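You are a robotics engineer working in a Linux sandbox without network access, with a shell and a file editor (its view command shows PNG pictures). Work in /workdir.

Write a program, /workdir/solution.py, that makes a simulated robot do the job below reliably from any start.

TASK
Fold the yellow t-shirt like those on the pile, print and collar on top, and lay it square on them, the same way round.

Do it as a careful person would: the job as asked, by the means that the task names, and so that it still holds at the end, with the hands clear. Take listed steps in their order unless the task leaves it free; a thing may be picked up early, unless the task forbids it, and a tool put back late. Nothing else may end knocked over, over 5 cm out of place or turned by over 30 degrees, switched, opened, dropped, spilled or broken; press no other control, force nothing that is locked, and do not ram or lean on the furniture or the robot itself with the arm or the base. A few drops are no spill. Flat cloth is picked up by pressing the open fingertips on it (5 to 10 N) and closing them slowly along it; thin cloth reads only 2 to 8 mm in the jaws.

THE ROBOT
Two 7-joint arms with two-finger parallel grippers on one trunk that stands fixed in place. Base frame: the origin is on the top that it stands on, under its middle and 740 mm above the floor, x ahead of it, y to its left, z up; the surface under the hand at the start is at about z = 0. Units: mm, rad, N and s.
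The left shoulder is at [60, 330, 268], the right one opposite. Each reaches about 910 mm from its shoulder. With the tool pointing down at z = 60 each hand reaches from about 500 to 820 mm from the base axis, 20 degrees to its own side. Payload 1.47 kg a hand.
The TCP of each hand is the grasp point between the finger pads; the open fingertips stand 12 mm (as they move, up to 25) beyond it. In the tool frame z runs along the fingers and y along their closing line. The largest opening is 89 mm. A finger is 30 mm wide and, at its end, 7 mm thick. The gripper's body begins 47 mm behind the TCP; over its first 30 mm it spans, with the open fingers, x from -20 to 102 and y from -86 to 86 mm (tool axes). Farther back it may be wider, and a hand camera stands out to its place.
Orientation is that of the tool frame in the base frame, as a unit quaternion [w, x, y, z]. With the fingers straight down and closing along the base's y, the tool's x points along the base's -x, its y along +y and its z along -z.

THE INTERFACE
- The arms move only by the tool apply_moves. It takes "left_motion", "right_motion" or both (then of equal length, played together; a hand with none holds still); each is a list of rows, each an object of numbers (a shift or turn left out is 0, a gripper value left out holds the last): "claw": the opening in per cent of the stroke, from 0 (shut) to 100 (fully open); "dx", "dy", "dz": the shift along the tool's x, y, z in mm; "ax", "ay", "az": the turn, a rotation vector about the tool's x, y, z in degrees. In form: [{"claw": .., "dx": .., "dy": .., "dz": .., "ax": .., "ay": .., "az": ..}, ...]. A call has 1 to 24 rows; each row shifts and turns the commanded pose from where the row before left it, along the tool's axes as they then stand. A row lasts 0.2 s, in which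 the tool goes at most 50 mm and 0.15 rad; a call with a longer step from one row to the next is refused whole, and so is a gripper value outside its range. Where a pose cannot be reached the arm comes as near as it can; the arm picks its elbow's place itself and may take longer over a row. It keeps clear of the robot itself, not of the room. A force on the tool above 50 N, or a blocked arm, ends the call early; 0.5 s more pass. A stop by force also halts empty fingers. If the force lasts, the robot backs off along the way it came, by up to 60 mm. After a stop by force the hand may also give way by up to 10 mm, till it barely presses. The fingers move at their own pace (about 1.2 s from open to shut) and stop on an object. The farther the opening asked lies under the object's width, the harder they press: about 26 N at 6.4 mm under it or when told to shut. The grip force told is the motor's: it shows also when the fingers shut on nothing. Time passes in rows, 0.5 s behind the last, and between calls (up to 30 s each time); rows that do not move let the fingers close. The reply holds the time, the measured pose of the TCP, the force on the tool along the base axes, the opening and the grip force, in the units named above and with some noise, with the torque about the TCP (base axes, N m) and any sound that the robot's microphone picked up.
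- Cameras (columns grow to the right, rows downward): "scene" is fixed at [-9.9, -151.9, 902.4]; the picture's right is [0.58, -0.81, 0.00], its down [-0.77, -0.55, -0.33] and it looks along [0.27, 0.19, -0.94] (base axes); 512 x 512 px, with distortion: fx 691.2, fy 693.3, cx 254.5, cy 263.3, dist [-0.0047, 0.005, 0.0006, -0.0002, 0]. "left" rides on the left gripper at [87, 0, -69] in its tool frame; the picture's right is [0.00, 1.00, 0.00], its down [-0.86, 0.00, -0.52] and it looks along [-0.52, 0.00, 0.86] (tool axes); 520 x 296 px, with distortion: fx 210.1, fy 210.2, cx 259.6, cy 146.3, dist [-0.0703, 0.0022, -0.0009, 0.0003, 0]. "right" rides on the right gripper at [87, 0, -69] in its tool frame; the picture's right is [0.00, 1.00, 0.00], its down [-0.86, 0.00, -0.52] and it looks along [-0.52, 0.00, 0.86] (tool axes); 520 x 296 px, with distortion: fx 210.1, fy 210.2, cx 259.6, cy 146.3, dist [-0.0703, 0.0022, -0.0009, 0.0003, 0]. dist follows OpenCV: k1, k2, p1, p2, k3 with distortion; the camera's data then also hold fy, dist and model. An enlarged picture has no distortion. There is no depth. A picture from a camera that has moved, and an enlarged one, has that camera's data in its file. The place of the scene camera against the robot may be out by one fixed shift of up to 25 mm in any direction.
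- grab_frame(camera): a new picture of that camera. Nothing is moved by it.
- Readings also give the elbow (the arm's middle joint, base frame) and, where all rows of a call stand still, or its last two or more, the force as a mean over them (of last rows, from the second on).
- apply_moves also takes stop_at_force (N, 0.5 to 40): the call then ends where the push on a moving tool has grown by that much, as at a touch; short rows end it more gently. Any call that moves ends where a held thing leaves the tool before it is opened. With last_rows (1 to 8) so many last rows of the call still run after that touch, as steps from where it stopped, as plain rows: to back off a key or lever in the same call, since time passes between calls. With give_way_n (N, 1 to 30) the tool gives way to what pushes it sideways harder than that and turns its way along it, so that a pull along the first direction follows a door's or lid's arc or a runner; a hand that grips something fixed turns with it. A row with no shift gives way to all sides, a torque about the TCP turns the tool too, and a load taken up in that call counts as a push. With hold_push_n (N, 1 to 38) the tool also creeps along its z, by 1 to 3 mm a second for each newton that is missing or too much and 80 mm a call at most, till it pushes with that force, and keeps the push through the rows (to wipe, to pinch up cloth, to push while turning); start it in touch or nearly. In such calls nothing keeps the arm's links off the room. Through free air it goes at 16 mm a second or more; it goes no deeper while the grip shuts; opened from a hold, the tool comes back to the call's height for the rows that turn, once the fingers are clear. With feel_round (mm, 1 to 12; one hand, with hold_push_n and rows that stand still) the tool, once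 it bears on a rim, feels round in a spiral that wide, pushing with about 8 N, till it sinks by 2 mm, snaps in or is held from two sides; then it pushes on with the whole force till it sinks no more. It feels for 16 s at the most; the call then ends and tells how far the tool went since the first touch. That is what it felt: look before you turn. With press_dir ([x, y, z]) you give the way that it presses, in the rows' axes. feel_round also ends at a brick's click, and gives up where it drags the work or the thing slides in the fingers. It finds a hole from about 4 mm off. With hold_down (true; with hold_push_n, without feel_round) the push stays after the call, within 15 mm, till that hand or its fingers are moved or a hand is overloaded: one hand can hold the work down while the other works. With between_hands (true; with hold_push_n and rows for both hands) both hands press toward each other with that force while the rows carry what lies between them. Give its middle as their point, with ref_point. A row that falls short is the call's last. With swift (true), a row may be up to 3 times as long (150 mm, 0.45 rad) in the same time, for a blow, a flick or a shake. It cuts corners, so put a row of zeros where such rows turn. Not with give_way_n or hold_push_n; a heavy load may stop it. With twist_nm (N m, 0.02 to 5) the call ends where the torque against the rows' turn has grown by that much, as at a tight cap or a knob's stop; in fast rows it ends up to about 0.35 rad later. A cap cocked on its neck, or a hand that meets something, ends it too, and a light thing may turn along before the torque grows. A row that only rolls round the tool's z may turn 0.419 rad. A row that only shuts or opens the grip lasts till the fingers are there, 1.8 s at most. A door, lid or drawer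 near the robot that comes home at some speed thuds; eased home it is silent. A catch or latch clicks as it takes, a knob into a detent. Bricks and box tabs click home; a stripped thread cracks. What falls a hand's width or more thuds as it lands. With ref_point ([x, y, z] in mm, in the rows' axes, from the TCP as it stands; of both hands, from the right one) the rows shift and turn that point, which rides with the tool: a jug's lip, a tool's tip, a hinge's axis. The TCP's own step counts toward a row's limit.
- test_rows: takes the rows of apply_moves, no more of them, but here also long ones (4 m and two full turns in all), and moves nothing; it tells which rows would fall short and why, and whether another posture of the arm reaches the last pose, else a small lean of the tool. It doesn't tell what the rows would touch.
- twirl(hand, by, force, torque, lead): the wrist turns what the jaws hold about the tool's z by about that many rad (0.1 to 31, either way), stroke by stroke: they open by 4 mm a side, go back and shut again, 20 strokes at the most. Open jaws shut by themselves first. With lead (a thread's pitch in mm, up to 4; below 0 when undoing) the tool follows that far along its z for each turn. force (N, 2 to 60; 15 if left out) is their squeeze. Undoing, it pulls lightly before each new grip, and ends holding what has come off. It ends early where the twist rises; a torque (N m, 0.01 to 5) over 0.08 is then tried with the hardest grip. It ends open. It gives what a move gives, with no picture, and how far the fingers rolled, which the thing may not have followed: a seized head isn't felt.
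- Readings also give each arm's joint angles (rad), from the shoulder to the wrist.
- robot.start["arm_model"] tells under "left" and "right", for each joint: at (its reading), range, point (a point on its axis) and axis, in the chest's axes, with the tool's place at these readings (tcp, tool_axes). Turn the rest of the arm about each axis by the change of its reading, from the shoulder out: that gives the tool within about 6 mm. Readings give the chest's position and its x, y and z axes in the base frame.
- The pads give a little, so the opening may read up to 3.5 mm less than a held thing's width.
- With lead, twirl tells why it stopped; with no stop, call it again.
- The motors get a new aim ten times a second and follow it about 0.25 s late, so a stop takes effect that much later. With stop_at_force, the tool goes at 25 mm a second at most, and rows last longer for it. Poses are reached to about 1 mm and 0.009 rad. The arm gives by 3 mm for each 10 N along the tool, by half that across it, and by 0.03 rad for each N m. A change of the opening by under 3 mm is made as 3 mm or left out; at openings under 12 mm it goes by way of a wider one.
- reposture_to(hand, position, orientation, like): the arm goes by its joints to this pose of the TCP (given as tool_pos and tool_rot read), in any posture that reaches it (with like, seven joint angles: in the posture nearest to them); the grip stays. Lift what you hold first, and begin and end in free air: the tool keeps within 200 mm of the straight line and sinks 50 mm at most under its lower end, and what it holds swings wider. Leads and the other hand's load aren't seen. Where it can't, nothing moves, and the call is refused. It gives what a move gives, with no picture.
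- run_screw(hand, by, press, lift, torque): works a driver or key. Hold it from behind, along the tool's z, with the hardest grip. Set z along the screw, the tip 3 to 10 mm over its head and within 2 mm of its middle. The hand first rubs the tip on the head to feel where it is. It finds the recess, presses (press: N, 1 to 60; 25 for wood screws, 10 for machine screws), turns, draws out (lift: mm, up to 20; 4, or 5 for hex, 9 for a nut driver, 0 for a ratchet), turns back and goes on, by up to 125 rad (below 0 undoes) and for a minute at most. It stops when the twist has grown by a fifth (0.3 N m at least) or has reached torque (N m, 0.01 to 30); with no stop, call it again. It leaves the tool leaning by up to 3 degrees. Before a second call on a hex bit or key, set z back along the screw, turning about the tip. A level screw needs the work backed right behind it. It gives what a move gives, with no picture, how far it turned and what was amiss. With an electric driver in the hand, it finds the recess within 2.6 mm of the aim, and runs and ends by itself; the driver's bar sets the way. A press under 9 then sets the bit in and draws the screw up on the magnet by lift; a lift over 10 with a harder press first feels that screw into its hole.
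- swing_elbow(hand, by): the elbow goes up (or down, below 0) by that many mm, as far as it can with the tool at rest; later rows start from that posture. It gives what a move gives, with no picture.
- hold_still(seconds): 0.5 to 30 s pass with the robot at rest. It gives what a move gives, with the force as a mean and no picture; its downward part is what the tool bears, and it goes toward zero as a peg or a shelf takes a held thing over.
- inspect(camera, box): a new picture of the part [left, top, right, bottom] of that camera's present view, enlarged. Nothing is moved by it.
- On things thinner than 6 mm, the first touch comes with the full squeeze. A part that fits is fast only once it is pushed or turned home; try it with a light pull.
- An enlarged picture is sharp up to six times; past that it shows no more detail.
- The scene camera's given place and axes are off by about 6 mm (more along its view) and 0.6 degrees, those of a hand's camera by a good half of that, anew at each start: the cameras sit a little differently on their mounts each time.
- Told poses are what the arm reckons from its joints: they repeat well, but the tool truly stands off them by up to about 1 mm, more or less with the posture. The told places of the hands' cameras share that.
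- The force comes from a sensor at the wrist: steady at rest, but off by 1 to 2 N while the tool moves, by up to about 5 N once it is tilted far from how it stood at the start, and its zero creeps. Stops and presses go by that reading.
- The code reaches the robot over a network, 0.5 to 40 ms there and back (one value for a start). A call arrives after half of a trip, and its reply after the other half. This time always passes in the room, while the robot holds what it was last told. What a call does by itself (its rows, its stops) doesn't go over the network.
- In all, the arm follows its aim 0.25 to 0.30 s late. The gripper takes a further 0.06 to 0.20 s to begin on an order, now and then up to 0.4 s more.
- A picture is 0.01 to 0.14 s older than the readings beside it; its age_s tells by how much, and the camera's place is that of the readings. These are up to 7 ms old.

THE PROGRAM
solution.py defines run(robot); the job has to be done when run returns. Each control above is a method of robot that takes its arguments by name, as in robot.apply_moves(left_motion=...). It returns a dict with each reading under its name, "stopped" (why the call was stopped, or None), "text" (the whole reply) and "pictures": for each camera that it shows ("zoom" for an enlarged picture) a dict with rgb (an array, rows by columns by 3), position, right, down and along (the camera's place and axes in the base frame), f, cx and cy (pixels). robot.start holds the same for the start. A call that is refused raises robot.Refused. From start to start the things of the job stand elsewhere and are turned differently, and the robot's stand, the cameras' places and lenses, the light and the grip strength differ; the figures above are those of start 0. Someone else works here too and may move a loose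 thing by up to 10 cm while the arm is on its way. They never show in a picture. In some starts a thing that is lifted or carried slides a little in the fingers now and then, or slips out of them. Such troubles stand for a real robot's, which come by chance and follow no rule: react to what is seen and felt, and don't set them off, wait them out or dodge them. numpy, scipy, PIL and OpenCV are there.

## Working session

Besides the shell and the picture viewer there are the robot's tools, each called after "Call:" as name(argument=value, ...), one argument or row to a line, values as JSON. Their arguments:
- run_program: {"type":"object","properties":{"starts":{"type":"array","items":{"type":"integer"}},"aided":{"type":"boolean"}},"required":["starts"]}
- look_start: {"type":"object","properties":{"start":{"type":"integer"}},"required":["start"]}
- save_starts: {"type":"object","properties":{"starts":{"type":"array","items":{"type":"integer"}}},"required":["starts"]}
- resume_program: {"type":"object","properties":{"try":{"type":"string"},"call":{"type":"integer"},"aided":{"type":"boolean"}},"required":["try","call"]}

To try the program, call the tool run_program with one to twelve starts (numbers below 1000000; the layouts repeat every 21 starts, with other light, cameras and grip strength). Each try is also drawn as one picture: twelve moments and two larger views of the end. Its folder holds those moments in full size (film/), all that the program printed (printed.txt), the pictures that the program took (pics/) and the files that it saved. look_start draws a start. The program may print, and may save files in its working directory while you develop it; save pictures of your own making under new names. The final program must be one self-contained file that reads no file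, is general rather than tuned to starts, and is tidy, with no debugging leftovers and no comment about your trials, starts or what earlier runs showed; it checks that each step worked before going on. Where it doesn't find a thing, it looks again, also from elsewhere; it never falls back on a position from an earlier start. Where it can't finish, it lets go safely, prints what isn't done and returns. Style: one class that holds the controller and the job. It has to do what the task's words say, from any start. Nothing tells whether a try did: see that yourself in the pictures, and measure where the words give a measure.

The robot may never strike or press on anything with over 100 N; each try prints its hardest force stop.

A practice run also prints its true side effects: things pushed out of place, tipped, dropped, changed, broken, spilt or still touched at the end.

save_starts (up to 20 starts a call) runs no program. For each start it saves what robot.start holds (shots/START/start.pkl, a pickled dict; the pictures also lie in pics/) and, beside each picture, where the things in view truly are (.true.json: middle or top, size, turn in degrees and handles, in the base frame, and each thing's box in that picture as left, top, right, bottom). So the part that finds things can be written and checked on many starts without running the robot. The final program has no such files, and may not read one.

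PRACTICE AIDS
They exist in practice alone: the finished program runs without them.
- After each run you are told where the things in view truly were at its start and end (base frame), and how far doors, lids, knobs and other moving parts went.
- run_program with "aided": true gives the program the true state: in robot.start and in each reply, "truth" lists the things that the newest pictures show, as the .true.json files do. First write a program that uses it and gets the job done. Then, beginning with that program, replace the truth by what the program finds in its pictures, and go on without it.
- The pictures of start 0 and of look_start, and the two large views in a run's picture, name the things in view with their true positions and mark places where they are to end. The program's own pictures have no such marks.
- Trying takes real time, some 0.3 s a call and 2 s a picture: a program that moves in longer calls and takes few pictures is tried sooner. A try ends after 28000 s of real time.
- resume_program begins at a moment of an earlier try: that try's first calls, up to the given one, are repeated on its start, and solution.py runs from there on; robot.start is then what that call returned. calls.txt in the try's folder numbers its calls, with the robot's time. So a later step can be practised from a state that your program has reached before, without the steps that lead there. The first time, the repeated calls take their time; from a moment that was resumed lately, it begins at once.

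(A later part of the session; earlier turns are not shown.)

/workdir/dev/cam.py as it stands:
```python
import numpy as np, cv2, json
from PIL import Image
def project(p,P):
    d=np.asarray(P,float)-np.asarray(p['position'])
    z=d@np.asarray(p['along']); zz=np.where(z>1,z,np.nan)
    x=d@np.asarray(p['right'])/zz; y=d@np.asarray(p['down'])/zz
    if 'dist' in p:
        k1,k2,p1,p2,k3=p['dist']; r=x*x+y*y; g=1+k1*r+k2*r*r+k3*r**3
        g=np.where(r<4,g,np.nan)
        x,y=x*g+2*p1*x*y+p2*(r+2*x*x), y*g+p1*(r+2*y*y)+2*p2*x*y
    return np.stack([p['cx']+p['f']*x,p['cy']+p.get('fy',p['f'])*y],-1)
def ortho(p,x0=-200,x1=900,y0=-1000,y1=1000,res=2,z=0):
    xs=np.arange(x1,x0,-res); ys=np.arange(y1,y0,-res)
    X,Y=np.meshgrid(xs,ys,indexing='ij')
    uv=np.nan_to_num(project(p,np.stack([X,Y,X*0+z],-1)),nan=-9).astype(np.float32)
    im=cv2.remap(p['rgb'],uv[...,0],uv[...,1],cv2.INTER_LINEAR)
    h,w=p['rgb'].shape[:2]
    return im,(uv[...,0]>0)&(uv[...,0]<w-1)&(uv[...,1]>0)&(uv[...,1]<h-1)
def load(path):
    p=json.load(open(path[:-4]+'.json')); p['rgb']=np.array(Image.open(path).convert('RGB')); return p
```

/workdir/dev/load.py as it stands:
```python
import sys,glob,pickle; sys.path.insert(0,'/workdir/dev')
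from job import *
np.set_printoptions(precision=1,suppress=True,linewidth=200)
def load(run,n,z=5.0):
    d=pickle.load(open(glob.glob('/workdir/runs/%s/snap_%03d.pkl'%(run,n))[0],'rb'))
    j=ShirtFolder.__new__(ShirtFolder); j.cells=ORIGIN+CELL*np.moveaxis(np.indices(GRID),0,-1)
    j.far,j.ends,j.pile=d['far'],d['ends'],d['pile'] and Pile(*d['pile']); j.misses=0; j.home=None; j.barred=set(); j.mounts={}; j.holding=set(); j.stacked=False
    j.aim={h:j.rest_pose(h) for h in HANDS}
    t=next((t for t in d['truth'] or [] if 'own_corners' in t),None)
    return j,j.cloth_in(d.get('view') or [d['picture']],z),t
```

```bash
cd /workdir; python tmp/hem.py 2>&1 | cut -c1-260
```

```text
050_start72 154 grip (8.0, 7.7) hem-pick [8. 9.] hem side margin [22. 20.] top-pick [18. 19.] end [np.float64(-31.0), np.float64(-30.0)] z 9 11 pitch -12 12 roll 20 20
050_start73 139 grip (7.1, 6.5) hem-pick [13. 16.] hem side margin [21. 20.] top-pick [19. 14.] end [np.float64(-32.0), np.float64(-31.0)] z 9 12 pitch -12 12 roll 20 20
050_start75 149 grip (6.4, 6.0) hem-pick [12.  7.] hem side margin [26. 20.] top-pick [10. 19.] end [np.float64(-31.0), np.float64(-29.0)] z 10 11 pitch 12 0 roll -16 -20
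050_start80 156 grip (7.2, 7.2) hem-pick [17. 14.] hem side margin [19. 19.] top-pick [17. 12.] end [np.float64(-31.0), np.float64(-31.0)] z 11 11 pitch -12 12 roll 20 20
050_start81 194 grip (8.0, 5.2) hem-pick [13.  4.] hem side margin [24. 13.] top-pick [19. 17.] end [np.float64(-31.0), np.float64(-32.0)] z 9 10 pitch -12 11 roll 20 20
051_start103 536 grip (7.9, 7.3) hem-pick [11. 13.] hem side margin [16. 16.] top-pick [19. 15.] end [np.float64(-29.0), np.float64(-31.0)] z 8 11 pitch 0 12 roll 20 20
051_start84 206 grip (6.8, 7.2) hem-pick [10. 19.] hem side margin [21. 26.] top-pick [10. 17.] end [np.float64(-31.0), np.float64(-30.0)] z 11 8 pitch 12 0 roll -16 -8
051_start84 367 grip (7.2, 6.4) hem-pick [13. 17.] hem side margin [21. 19.] top-pick [17. 19.] end [np.float64(-30.0), np.float64(-30.0)] z 11 8 pitch 12 0 roll -17 -8
051_start84 581 grip (3.6, 4.8) hem-pick [ 5. 19.] hem side margin [20. 21.] top-pick [ 9. 19.] end [np.float64(-29.0), np.float64(-31.0)] z 10 8 pitch 12 0 roll -16 -8
051_start85 277 grip (7.5, 4.4) hem-pick [-3. 15.] hem side margin [20. 14.] top-pick [19. 13.] end [np.float64(-30.0), np.float64(-30.0)] z 8 8 pitch 0 12 roll 20 10
051_start85 446 grip (8.2, 3.1) hem-pick [-1. 17.] hem side margin [21. 16.] top-pick [13. 17.] end [np.float64(-31.0), np.float64(-29.0)] z 8 8 pitch 0 12 roll 20 12
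051_start86 155 grip (9.3, 8.1) hem-pick [14. 19.] hem side margin [19. 21.] top-pick [18. 19.] end [np.float64(-32.0), np.float64(-30.0)] z 10 11 pitch -12 12 roll 20 20
051_start86 337 grip (5.3, 8.4) hem-pick [11. 25.] hem side margin [17. 16.] top-pick [13. 19.] end [np.float64(-30.0), np.float64(-31.0)] z 10 10 pitch -12 12 roll 20 20
051_start86 504 grip (6.8, 9.3) hem-pick [17. 15.] hem side margin [19. 18.] top-pick [17. 19.] end [np.float64(-30.0), np.float64(-32.0)] z 10 10 pitch -12 12 roll 20 20
051_start86 658 grip (7.1, 5.6) hem-pick [17. 15.] hem side margin [22. 20.] top-pick [19. 17.] end [np.float64(-30.0), np.float64(-30.0)] z 10 10 pitch -12 12 roll 20 20
051_start89 305 grip (7.6, 7.2) hem-pick [ 8. 22.] hem side margin [16. 17.] top-pick [16. 18.] end [np.float64(-31.0), np.float64(-31.0)] z 9 11 pitch -12 12 roll 20 20
051_start90 153 grip (8.5, 8.5) hem-pick [17. 11.] hem side margin [20. 22.] top-pick [17. 17.] end [np.float64(-30.0), np.float64(-32.0)] z 12 10 pitch -12 12 roll 20 20
051_start90 330 grip (6.4, 6.4) hem-pick [15. 15.] hem side margin [12. 22.] top-pick [19. 15.] end [np.float64(-30.0), np.float64(-32.0)] z 11 9 pitch -12 12 roll 19 20
051_start92 164 grip (5.5, 7.6) hem-pick [ 7. 19.] hem side margin [21. 22.] top-pick [ 9. 19.] end [np.float64(-25.0), np.float64(-29.0)] z 12 12 pitch 12 12 roll -4 -20
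051_start93 145 grip (6.9, 8.5) hem-pick [11. 11.] hem side margin [29. 27.] top-pick [19. 19.] end [np.float64(-31.0), np.float64(-30.0)] z 12 12 pitch -12 12 roll 20 20
051_start94 141 grip (3.6, 6.0) hem-pick [-9.  1.] hem side margin [28.  8.] top-pick [ 5. 19.] end [np.float64(-31.0), np.float64(-31.0)] z 11 9 pitch -12 11 roll 20 20
051_start94 295 grip (4.0, 4.4) hem-pick [10. 15.] hem side margin [16. 14.] top-pick [11. 19.] end [np.float64(-32.0), np.float64(-30.0)] z 8 14 pitch 0 24 roll 20 20
051_start94 550 grip (8.0, 6.8) hem-pick [ 7. 15.] hem side margin [25. 19.] top-pick [19. 17.] end [np.float64(-30.0), np.float64(-31.0)] z 12 11 pitch -12 12 roll 20 20
051_start97 316 grip (6.1, 7.1) hem-pick [ 3. 16.] hem side margin [23. 18.] top-pick [11. 18.] end [np.float64(-31.0), np.float64(-30.0)] z 11 10 pitch -12 12 roll 20 20
051_start99 150 grip (8.0, 4.8) hem-pick [-6.  5.] hem side margin [26. 11.] top-pick [19. 16.] end [np.float64(-30.0), np.float64(-30.0)] z 8 13 pitch 0 12 roll 20 20
```

View /workdir/tmp/a.png

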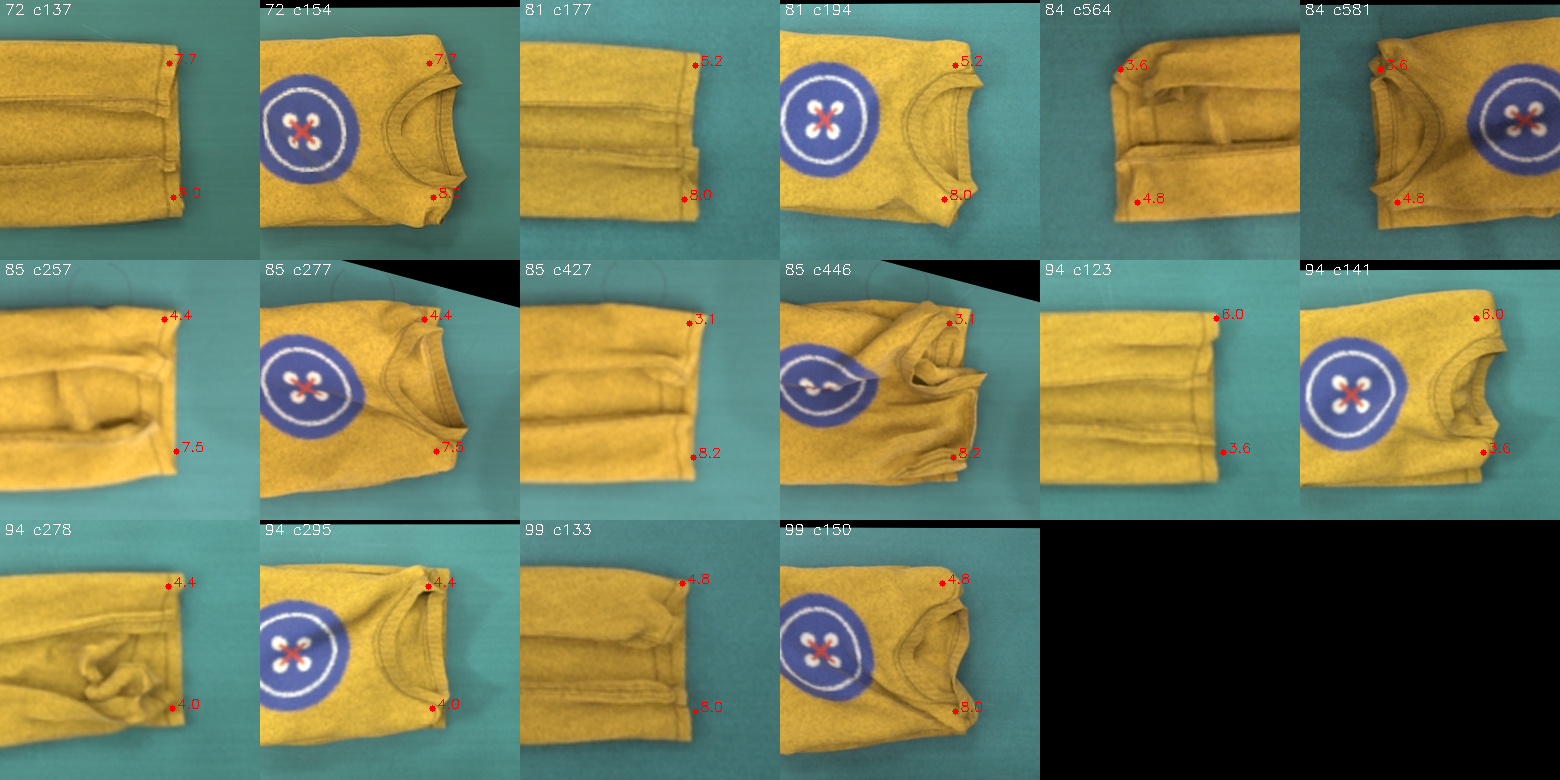

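```bash
cd /workdir; python tmp/hv.py 2>&1 | cut -c1-200 | grep -v "^ .* repos" | awk 'NR<=150'
```

```text
start72 140 [409.4 404.5] [-73.5  74.5] -> [4.7 5.3] crooked -2.1 print [64.6  3.8] neck -1.7
      146 apply l[278,158,7,1,12,-20] o5.3 q-0.6 r[424,167,10,1,24,-2] o2.4 q0.1
      147 apply l[283,-198,27,0,0,12] o4.1 q0.2 r[430,-204,26,0,12,36] o2.4 q-0.1
      148 apply l[282,-198,27,0,0,12] o31.3 q0.2 r[430,-203,26,0,12,36] o31.3 q-0.1
      149 apply l[283,-216,126,0,0,12] o31.3 q0.2 r[430,-222,127,15,12,36] o31.3 q-0.1
start73 125 [418. 410.] [-65.5  71. ] -> [-12.1   0.2] crooked -1.3 print [61.4  5. ] neck 2.9
      131 apply l[283,141,3,-180,0,6] o6.5 q-0.4 r[416,148,6,0,12,-16] o4.0 q0.0
      132 apply l[280,-219,25,-180,0,-12] o5.6 q0.0 r[418,-230,25,0,12,36] o3.1 q-0.1
      133 apply l[280,-219,25,-180,0,-12] o31.6 q0.0 r[418,-230,25,0,12,36] o31.3 q-0.1
      134 apply l[281,-239,125,-180,0,-12] o31.6 q0.0 r[419,-247,125,15,24,24] o31.3 q-0.1
start75 135 [413.8 407.4] [-68.   76.3] -> [-1.2  6.3] crooked -1.4 print [69.6  6. ] neck 3.4
      141 apply l[281,-219,5,-3,0,20] o3.6 q-0.0 r[425,-218,8,-3,12,20] o4.4 q0.0
      142 apply l[298,154,26,-3,12,-12] o3.2 q-0.4 r[440,140,27,-17,12,-12] o4.0 q0.2
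      143 apply l[298,154,26,-3,12,-12] o31.2 q-0.4 r[439,140,28,-18,12,-12] o31.2 q0.2
      144 apply l[299,172,125,13,12,0] o31.2 q-0.3 r[440,157,126,-33,12,0] o31.2 q0.2
start80 142 [413.8 404.7] [-70.9  77.1] -> [-7.2 15.3] crooked -4.2 print [52.9  3.8] neck -13.7
      148 apply l[273,161,9,0,12,-20] o2.8 q-0.6 r[419,173,8,1,24,-2] o2.5 q0.1
      149 apply l[277,-193,27,0,0,24] o2.8 q0.2 r[423,-202,27,0,12,24] o2.5 q-0.1
      150 apply l[277,-193,28,0,0,24] o30.8 q0.2 r[423,-202,26,0,12,24] o31.5 q-0.1
      151 apply l[277,-211,128,-14,0,12] o30.8 q0.3 r[423,-221,127,15,12,24] o31.5 q-0.1
start81 180 [407.7 401.2] [-70.2  76.6] -> [ 0.5 -1.7] crooked 0.0 print [62.6  4.6] neck 1.1
      186 apply l[282,166,8,-1,12,-20] o3.2 q-0.4 r[421,175,10,-16,24,-6] o5.2 q-0.0
      187 apply l[279,-187,27,-1,0,12] o3.2 q0.4 r[424,-196,27,-1,12,36] o3.6 q-0.3
      188 apply l[279,-186,27,-1,0,12] o31.2 q0.4 r[424,-196,27,-1,12,36] o30.4 q-0.3
      189 apply l[278,-204,127,-1,0,12] o31.2 q0.4 r[423,-214,127,13,12,36] o30.8 q-0.3
start103 522 [409.7 406. ] [-73.2  60. ] -> [-4.8  4.1] crooked -1.3 print [49.7  5. ] neck 3.7
      528 apply l[227,158,5,-180,-12,8] o2.0 q-0.3 r[359,162,9,0,24,-14] o2.9 q0.0
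      529 apply l[229,-200,27,-180,0,-12] o2.0 q0.3 r[364,-203,28,1,12,36] o2.4 q-0.4
      530 apply l[229,-200,27,-180,0,-12] o31.2 q0.3 r[365,-204,27,1,12,36] o31.7 q-0.4
      531 apply l[229,-218,128,165,0,0] o31.2 q0.5 r[363,-222,128,15,12,24] o31.7 q-0.3
start84 192 [410.1 398.8] [-77.1  62.2] -> [-3.9  8.1] crooked -3.9 print [50.7  9.7] neck 0.1
      198 apply l[298,-221,4,-179,12,-20] o2.4 q-0.1 r[431,-207,5,1,12,20] o4.0 q0.0
      199 apply l[286,149,27,-179,0,0] o2.4 q-0.1 r[425,139,27,1,12,-12] o3.6 q0.2
      200 apply l[286,149,27,-179,0,0] o31.2 q-0.1 r[425,139,27,1,12,-12] o30.8 q0.2
      201 apply l[286,166,128,-179,-12,0] o31.2 q-0.2 r[425,157,127,1,12,12] o30.8 q0.4
start84 353 [416.2 419.4] [-74.7  66.7] -> [-4.6  3.9] crooked -3.9 print [56.8  2.5] neck -12.8
      359 apply l[291,-226,5,-1,0,20] o3.2 q-0.0 r[429,-228,7,0,12,20] o3.6 q-0.0
      360 apply l[289,147,26,0,12,-12] o2.8 q-0.4 r[434,147,27,-1,24,0] o3.2 q0.3
      361 apply l[289,147,26,0,12,-12] o30.8 q-0.4 r[434,147,27,-1,24,0] o31.2 q0.3
      362 apply l[289,165,126,0,12,0] o30.8 q-0.3 r[435,165,128,-16,24,12] o31.2 q0.4
start84 567 [416.1 416.8] [-70.1  62.7] -> [-4.8 12.3] crooked 0.3 print [53.4  1.8] neck 9.0
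      573 apply l[440,-215,6,19,12,1] o3.2 q0.0 r[316,-219,5,-176,0,-2] o3.2 q-0.2
      574 apply l[421,162,27,4,12,-12] o3.2 q-0.2 r[289,150,27,-176,12,12] o2.4 q0.3
      575 apply l[421,162,28,4,12,-12] o31.2 q-0.2 r[289,150,26,-176,12,12] o31.6 q0.3
      576 apply l[420,178,127,4,12,-11] o31.2 q-0.2 r[287,167,127,-176,12,12] o31.6 q0.4
start85 262 [396.7 403.5] [-68.5  70.6] -> [4.5 3.2] crooked 0.5 print [64.4 11.5] neck 11.9
      268 apply l[262,162,4,-177,0,4] o4.4 q-0.3 r[397,162,5,3,12,-16] o3.7 q0.0
      269 apply l[278,-197,23,-177,0,-12] o4.1 q0.1 r[418,-186,25,18,12,24] o3.1 q0.0
      270 apply l[278,-197,23,-177,0,-12] o31.3 q0.1 r[418,-185,25,18,12,24] o31.3 q0.0
      271 apply l[277,-215,122,-177,0,-12] o31.3 q0.1 r[420,-204,125,18,24,12] o31.3 q-0.0
start85 432 [391.6 376.8] [-75.  49.] -> [ 6.6 -1.2] crooked -2.3 print [58.9  8.8] neck -2.4
      438 apply l[289,151,6,-178,0,6] o6.1 q-0.4 r[408,168,4,1,12,-14] o2.4 q0.0
      439 apply l[294,-174,25,-179,0,-12] o4.8 q0.0 r[420,-185,26,2,24,24] o2.4 q0.0
      440 apply l[293,-174,25,-179,0,-12] o30.9 q0.0 r[420,-185,26,2,24,24] o31.3 q0.0
      441 apply l[294,-192,125,-179,0,-12] o30.9 q0.0 r[420,-203,125,16,24,24] o31.3 q0.0
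start86 141 [411.4 410.2] [-77.9  68.2] -> [-7.2  2.9] crooked -4.0 print [55.1  3.9] neck -3.0
      147 apply l[299,173,4,177,0,6] o3.1 q-0.3 r[442,166,5,-3,12,-10] o1.9 q0.0
      148 apply l[277,-191,26,177,0,-12] o1.9 q0.2 r[426,-201,26,-3,12,36] o1.9 q-0.1
      149 apply l[277,-191,26,177,0,-12] o30.7 q0.2 r[426,-201,26,-3,12,36] o31.3 q-0.1
      150 apply l[276,-208,125,177,0,-12] o30.7 q0.2 r[425,-219,126,12,12,36] o31.3 q-0.2
start86 323 [411.  411.3] [-74.3  65.7] -> [-5.7  1.3] crooked 1.9 print [55.4  5.6] neck 11.5
      328 apply l[413,165,5,3,0,-20] o2.5 q0.1 r[275,157,7,-177,12,20] o2.5 q-0.1
      329 apply l[430,-201,29,3,0,12] o2.5 q0.2 r[289,-208,28,-177,12,24] o2.5 q-0.0
      330 apply l[429,-201,27,3,0,12] o31.6 q0.2 r[289,-208,28,-177,12,24] o31.3 q-0.0
      331 apply l[431,-218,128,3,0,0] o31.6 q0.3 r[290,-225,128,-177,12,24] o31.6 q-0.0
start86 490 [406.  396.9] [-75.2  72.8] -> [-4.8 -2.6] crooked 0.6 print [60.5 -1.4] neck -6.0
      496 apply l[289,158,4,178,0,6] o5.3 q-0.4 r[435,163,7,-2,12,-10] o2.8 q0.0
      497 apply l[276,-187,25,178,0,-24] o3.7 q0.0 r[424,-203,26,-2,12,24] o1.9 q-0.1
      498 apply l[276,-187,25,178,0,-24] o31.6 q0.0 r[424,-203,26,-2,12,24] o31.3 q-0.1
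      499 apply l[275,-205,125,178,0,-12] o31.6 q0.1 r[423,-221,126,-2,24,12] o31.3 q-0.1
start86 644 [412. 406.] [-74.   68.9] -> [-12.4   1.1] crooked -2.5 print [55.9  4.2] neck -12.8
      650 apply l[284,169,4,-180,0,6] o4.3 q-0.4 r[425,176,6,0,12,-10] o2.5 q0.0
      651 apply l[282,-189,26,180,0,-12] o3.7 q0.1 r[426,-195,28,0,12,36] o2.5 q-0.1
      652 apply l[282,-189,26,180,0,-12] o31.6 q0.1 r[426,-195,28,0,12,36] o31.3 q-0.1
      653 apply l[282,-207,126,180,0,-12] o31.6 q0.1 r[426,-214,128,15,12,36] o31.3 q-0.2
start89 292 [410.9 414.8] [-65.6  67.7] -> [-6.2 -2. ] crooked -0.1 print [57.5 -3.6] neck 6.1
      297 apply l[257,124,4,-176,0,6] o4.8 q-0.4 r[387,128,6,4,12,-20] o3.2 q0.0
      298 apply l[277,-246,27,-177,0,-12] o4.4 q0.0 r[411,-236,26,3,24,24] o2.4 q-0.1
      299 apply l[278,-246,27,-177,0,-12] o31.6 q0.0 r[411,-236,26,3,24,24] o31.2 q-0.1
      300 apply l[279,-264,127,-177,0,12] o31.6 q0.1 r[412,-253,126,3,12,12] o31.2 q-0.1
start90 139 [413.1 411.7] [-76.6  62.2] -> [-3.7  4.8] crooked -0.5 print [51.9  1.4] neck -3.8
      145 apply l[304,179,4,180,0,6] o2.1 q-0.3 r[440,180,6,-1,12,-6] o3.7 q0.0
      146 apply l[301,-187,26,180,0,-12] o2.1 q0.2 r[438,-191,26,14,12,24] o2.1 q-0.1
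      147 apply l[301,-187,27,180,0,-12] o30.8 q0.2 r[438,-191,26,14,12,24] o30.8 q-0.1
      148 apply l[301,-205,127,180,0,-12] o30.8 q0.2 r[438,-209,126,14,24,24] o30.8 q-0.1
start90 316 [415.3 402.6] [-71.1  74.2] -> [-3.7  5. ] crooked -2.5 print [53.7 -0.4] neck 2.6
      322 apply l[288,151,4,-179,0,6] o3.7 q-0.1 r[430,164,5,1,12,-12] o2.3 q0.0
      323 apply l[285,-200,24,-180,0,-12] o3.7 q0.3 r[434,-212,25,1,12,36] o2.3 q-0.1
      324 apply l[285,-200,24,-180,0,-12] o31.5 q0.3 r[434,-212,24,1,12,36] o31.3 q-0.1
      325 apply l[285,-218,123,-180,0,-12] o31.5 q0.3 r[434,-231,125,16,12,36] o31.3 q-0.1
start92 151 [404.7 414.1] [-62.9  75.4] -> [-1.5  6.6] crooked -1.9 print [56.4 -1.3] neck -1.0
      156 apply l[300,-141,7,1,-12,20] o2.9 q-0.1 r[434,-148,6,1,12,20] o3.6 q0.1
      157 apply l[295,216,25,16,12,-24] o1.9 q-0.8 r[433,225,28,-14,12,0] o3.1 q0.1
      158 apply l[295,215,25,15,12,-24] o31.2 q-0.8 r[433,225,29,-14,12,0] o31.2 q0.1
      159 apply l[295,234,125,1,12,-12] o31.2 q-0.5 r[433,242,128,-30,24,12] o31.2 q0.3
start93 131 [407.7 401.2] [-67.3  77. ] -> [-2.1 11.1] crooked -5.2 print [65.2 16.8] neck 4.3
      137 apply l[282,161,5,179,0,6] o5.3 q-0.4 r[426,164,6,-1,12,-12] o2.8 q0.0
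      138 apply l[277,-192,26,179,0,-12] o3.9 q0.1 r[420,-202,27,-1,12,36] o2.8 q-0.2
      139 apply l[277,-191,26,179,0,-12] o31.3 q0.1 r[420,-202,28,-1,12,36] o30.8 q-0.2
      140 apply l[276,-209,126,179,0,-12] o31.3 q0.1 r[419,-220,128,14,12,36] o30.8 q-0.2
start94 126 [419.  412.8] [-57.5  66.6] -> [5.8 6.4] crooked 2.2 print [68.2  1.9] neck 9.0
      131 apply l[396,159,7,0,12,-20] o2.4 q-0.0 r[276,151,5,-179,12,20] o4.4 q-0.0
      132 apply l[403,-217,29,1,0,12] o2.4 q0.2 r[277,-212,28,-179,12,24] o4.0 q-0.0
      133 apply l[403,-216,27,1,0,12] o31.2 q0.2 r[277,-212,28,-179,12,24] o30.8 q-0.0
      134 apply l[403,-234,126,1,0,0] o31.2 q0.3 r[277,-230,127,166,24,24] o30.8 q0.1
start94 281 [412.1 407.7] [-64.5  65.3] -> [-9.1 -5.4] crooked 2.1 print [51.8 -1. ] neck 8.1
      287 apply l[270,128,4,-176,0,6] o4.0 q-0.4 r[395,141,5,4,12,-20] o3.6 q0.0
      288 apply l[294,-229,24,-175,0,-12] o4.0 q0.0 r[425,-226,25,4,24,24] o3.6 q-0.1
      289 apply l[294,-229,24,-175,0,-12] o30.8 q0.0 r[425,-226,25,4,24,24] o31.6 q-0.1
      290 apply l[296,-248,123,-175,0,-12] o31.2 q-0.0 r[427,-244,125,4,36,12] o31.6 q-0.1
start94 536 [413.5 418. ] [-76.3  69.8] -> [ 0.8 14.8] crooked -4.8 print [63.9 -0.4] neck 6.3
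      542 apply l[281,163,4,-179,0,6] o6.4 q-0.4 r[422,161,6,1,12,-14] o2.0 q0.0
      543 apply l[285,-213,24,-179,0,-12] o6.0 q0.1 r[431,-207,25,16,12,24] o1.6 q-0.0
      544 apply l[285,-213,24,-179,0,-12] o30.8 q0.1 r[431,-207,26,16,12,24] o30.8 q-0.0
      545 apply l[285,-230,123,-179,0,-12] o30.8 q0.1 r[432,-226,126,16,24,12] o30.8 q-0.0
start97 302 [417.8 416. ] [-67.3  63.1] -> [ -3.8 -10.1] crooked -1.9 print [52.9  7.3] neck -1.1
      308 apply l[268,172,6,180,-12,6] o4.0 q-0.2 r[395,175,9,0,24,-4] o2.3 q0.1
      309 apply l[270,-198,27,-180,0,-12] o4.0 q0.3 r[402,-199,27,1,24,24] o2.1 q-0.1
      310 apply l[269,-197,26,-180,0,-12] o30.9 q0.4 r[402,-199,27,1,24,24] o31.3 q-0.1
      311 apply l[270,-215,127,-180,0,-12] o30.9 q0.4 r[402,-217,127,15,24,12] o31.3 q-0.1
start99 136 [410.3 403.7] [-67.5  69.2] -> [-7.7  0.9] crooked -3.9 print [61.3 13.4] neck -12.0
      141 apply l[333,160,6,0,0,-20] o4.4 q-0.2 r[198,156,6,180,12,20] o6.5 q-0.0
      142 apply l[333,-208,28,0,0,12] o4.0 q0.1 r[194,-203,28,-165,0,24] o4.4 q-0.2
      143 apply l[333,-208,27,0,0,12] o30.8 q0.1 r[195,-203,28,-165,0,24] o31.2 q-0.2
      144 apply l[333,-226,127,0,0,12] o30.8 q0.1 r[194,-221,127,180,12,36] o31.2 q-0.0
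```

View /workdir/tmp/a.png

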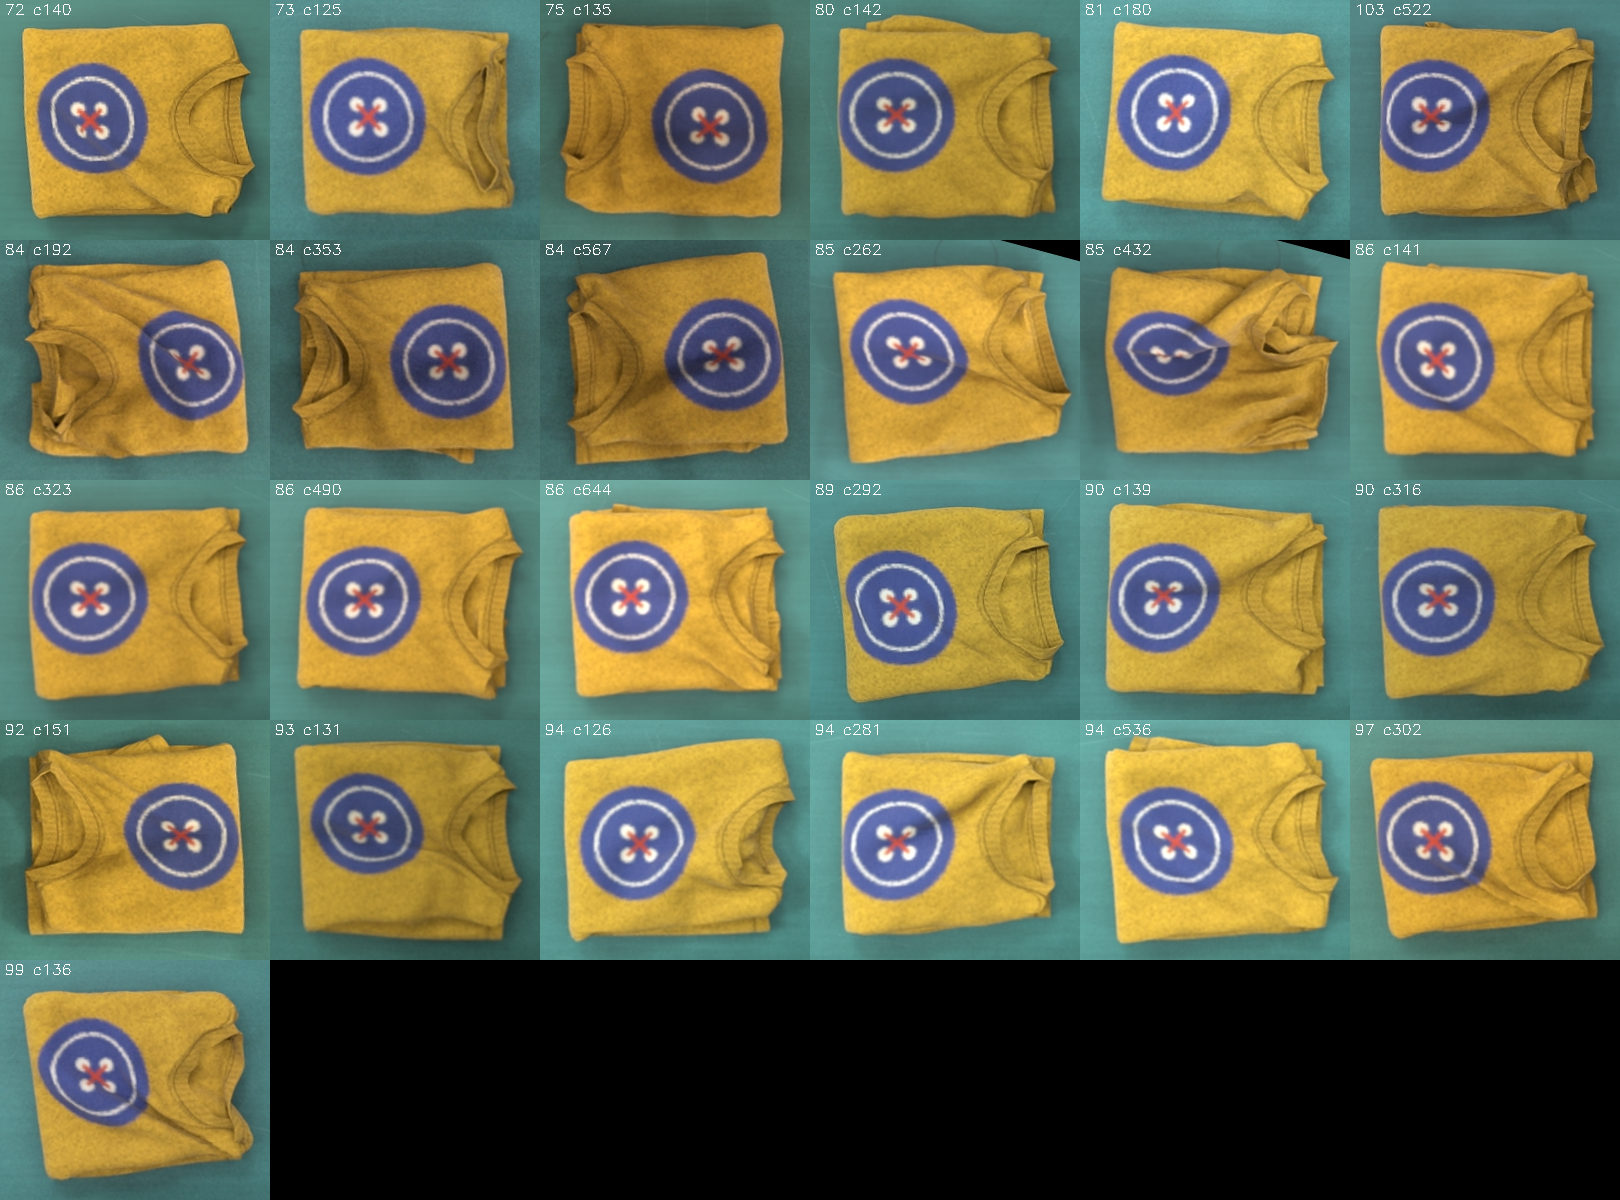

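```bash
cd /workdir; cat tmp/sq.py; python tmp/sq.py 051 2>&1 | cut -c1-240; grep -h "square \[" runs/050_start*/log.txt | cut -c1-200
```

```text
import sys,glob,pickle,re; sys.path.insert(0,'/workdir/dev')
from load import *
from cam import ortho
from PIL import Image
ims=[]
for d in sorted(glob.glob('/workdir/runs/%s_start*'%sys.argv[1])):
    L=open(d+'/log.txt').read()
    for n in re.findall(r'c(\d+)\] square',L):
        s=pickle.load(open(d+'/snap_%03d.pkl'%int(n),'rb')); p=Pile(*s['pile']); c=p.centre.round().astype(int)
        box=(c[0]-170,c[0]+170,c[1]-170,c[1]+170); res=1.05
        im=ortho(s['picture'],*box,res,p.top+20)[0].copy()
        pts=np.array([[(box[3]-q[1])/res,(box[1]-q[0])/res] for q in pile_corners(p)]).astype(np.int32)
        cv2.polylines(im,[pts],True,(255,0,0),1); cv2.line(im,tuple(pts[0]),tuple(pts[1]),(255,255,255),1)
        cv2.putText(im,d.split('_start')[1]+' c'+n,(4,14),0,.5,(255,255,255),1); ims.append(im)
cols=5
while len(ims)%cols: ims.append(ims[0]*0)
Image.fromarray(np.vstack([np.hstack(ims[i:i+cols]) for i in range(0,len(ims),cols)])).save('/workdir/tmp/a.png')
[3166s t=371 c195] square [ 7.4  5.7 -3.   9.9] short [ 2.1 -9. ] print off [-0.8  5.2]
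[2509s t=313 c168] square [ 2.2 -1.1  7.2  4.2] short [1.2 8.9] print off [-5.3  8. ]
[3029s t=330 c183] square [11.2 11.5 -0.1 -2.5] short [-5.7  2.7] print off [-5.2 -5.4]
[3223s t=355 c186] square [ 1.8  9.4 -1.5  7.7] short [ 4.7 -0.5] print off [-11.   -5.7]
[4031s t=410 c223] square [ 9.1 13.9 -3.9 -0.7] short [ 3.3 -7. ] print off [ -2.1 -11.5]
```

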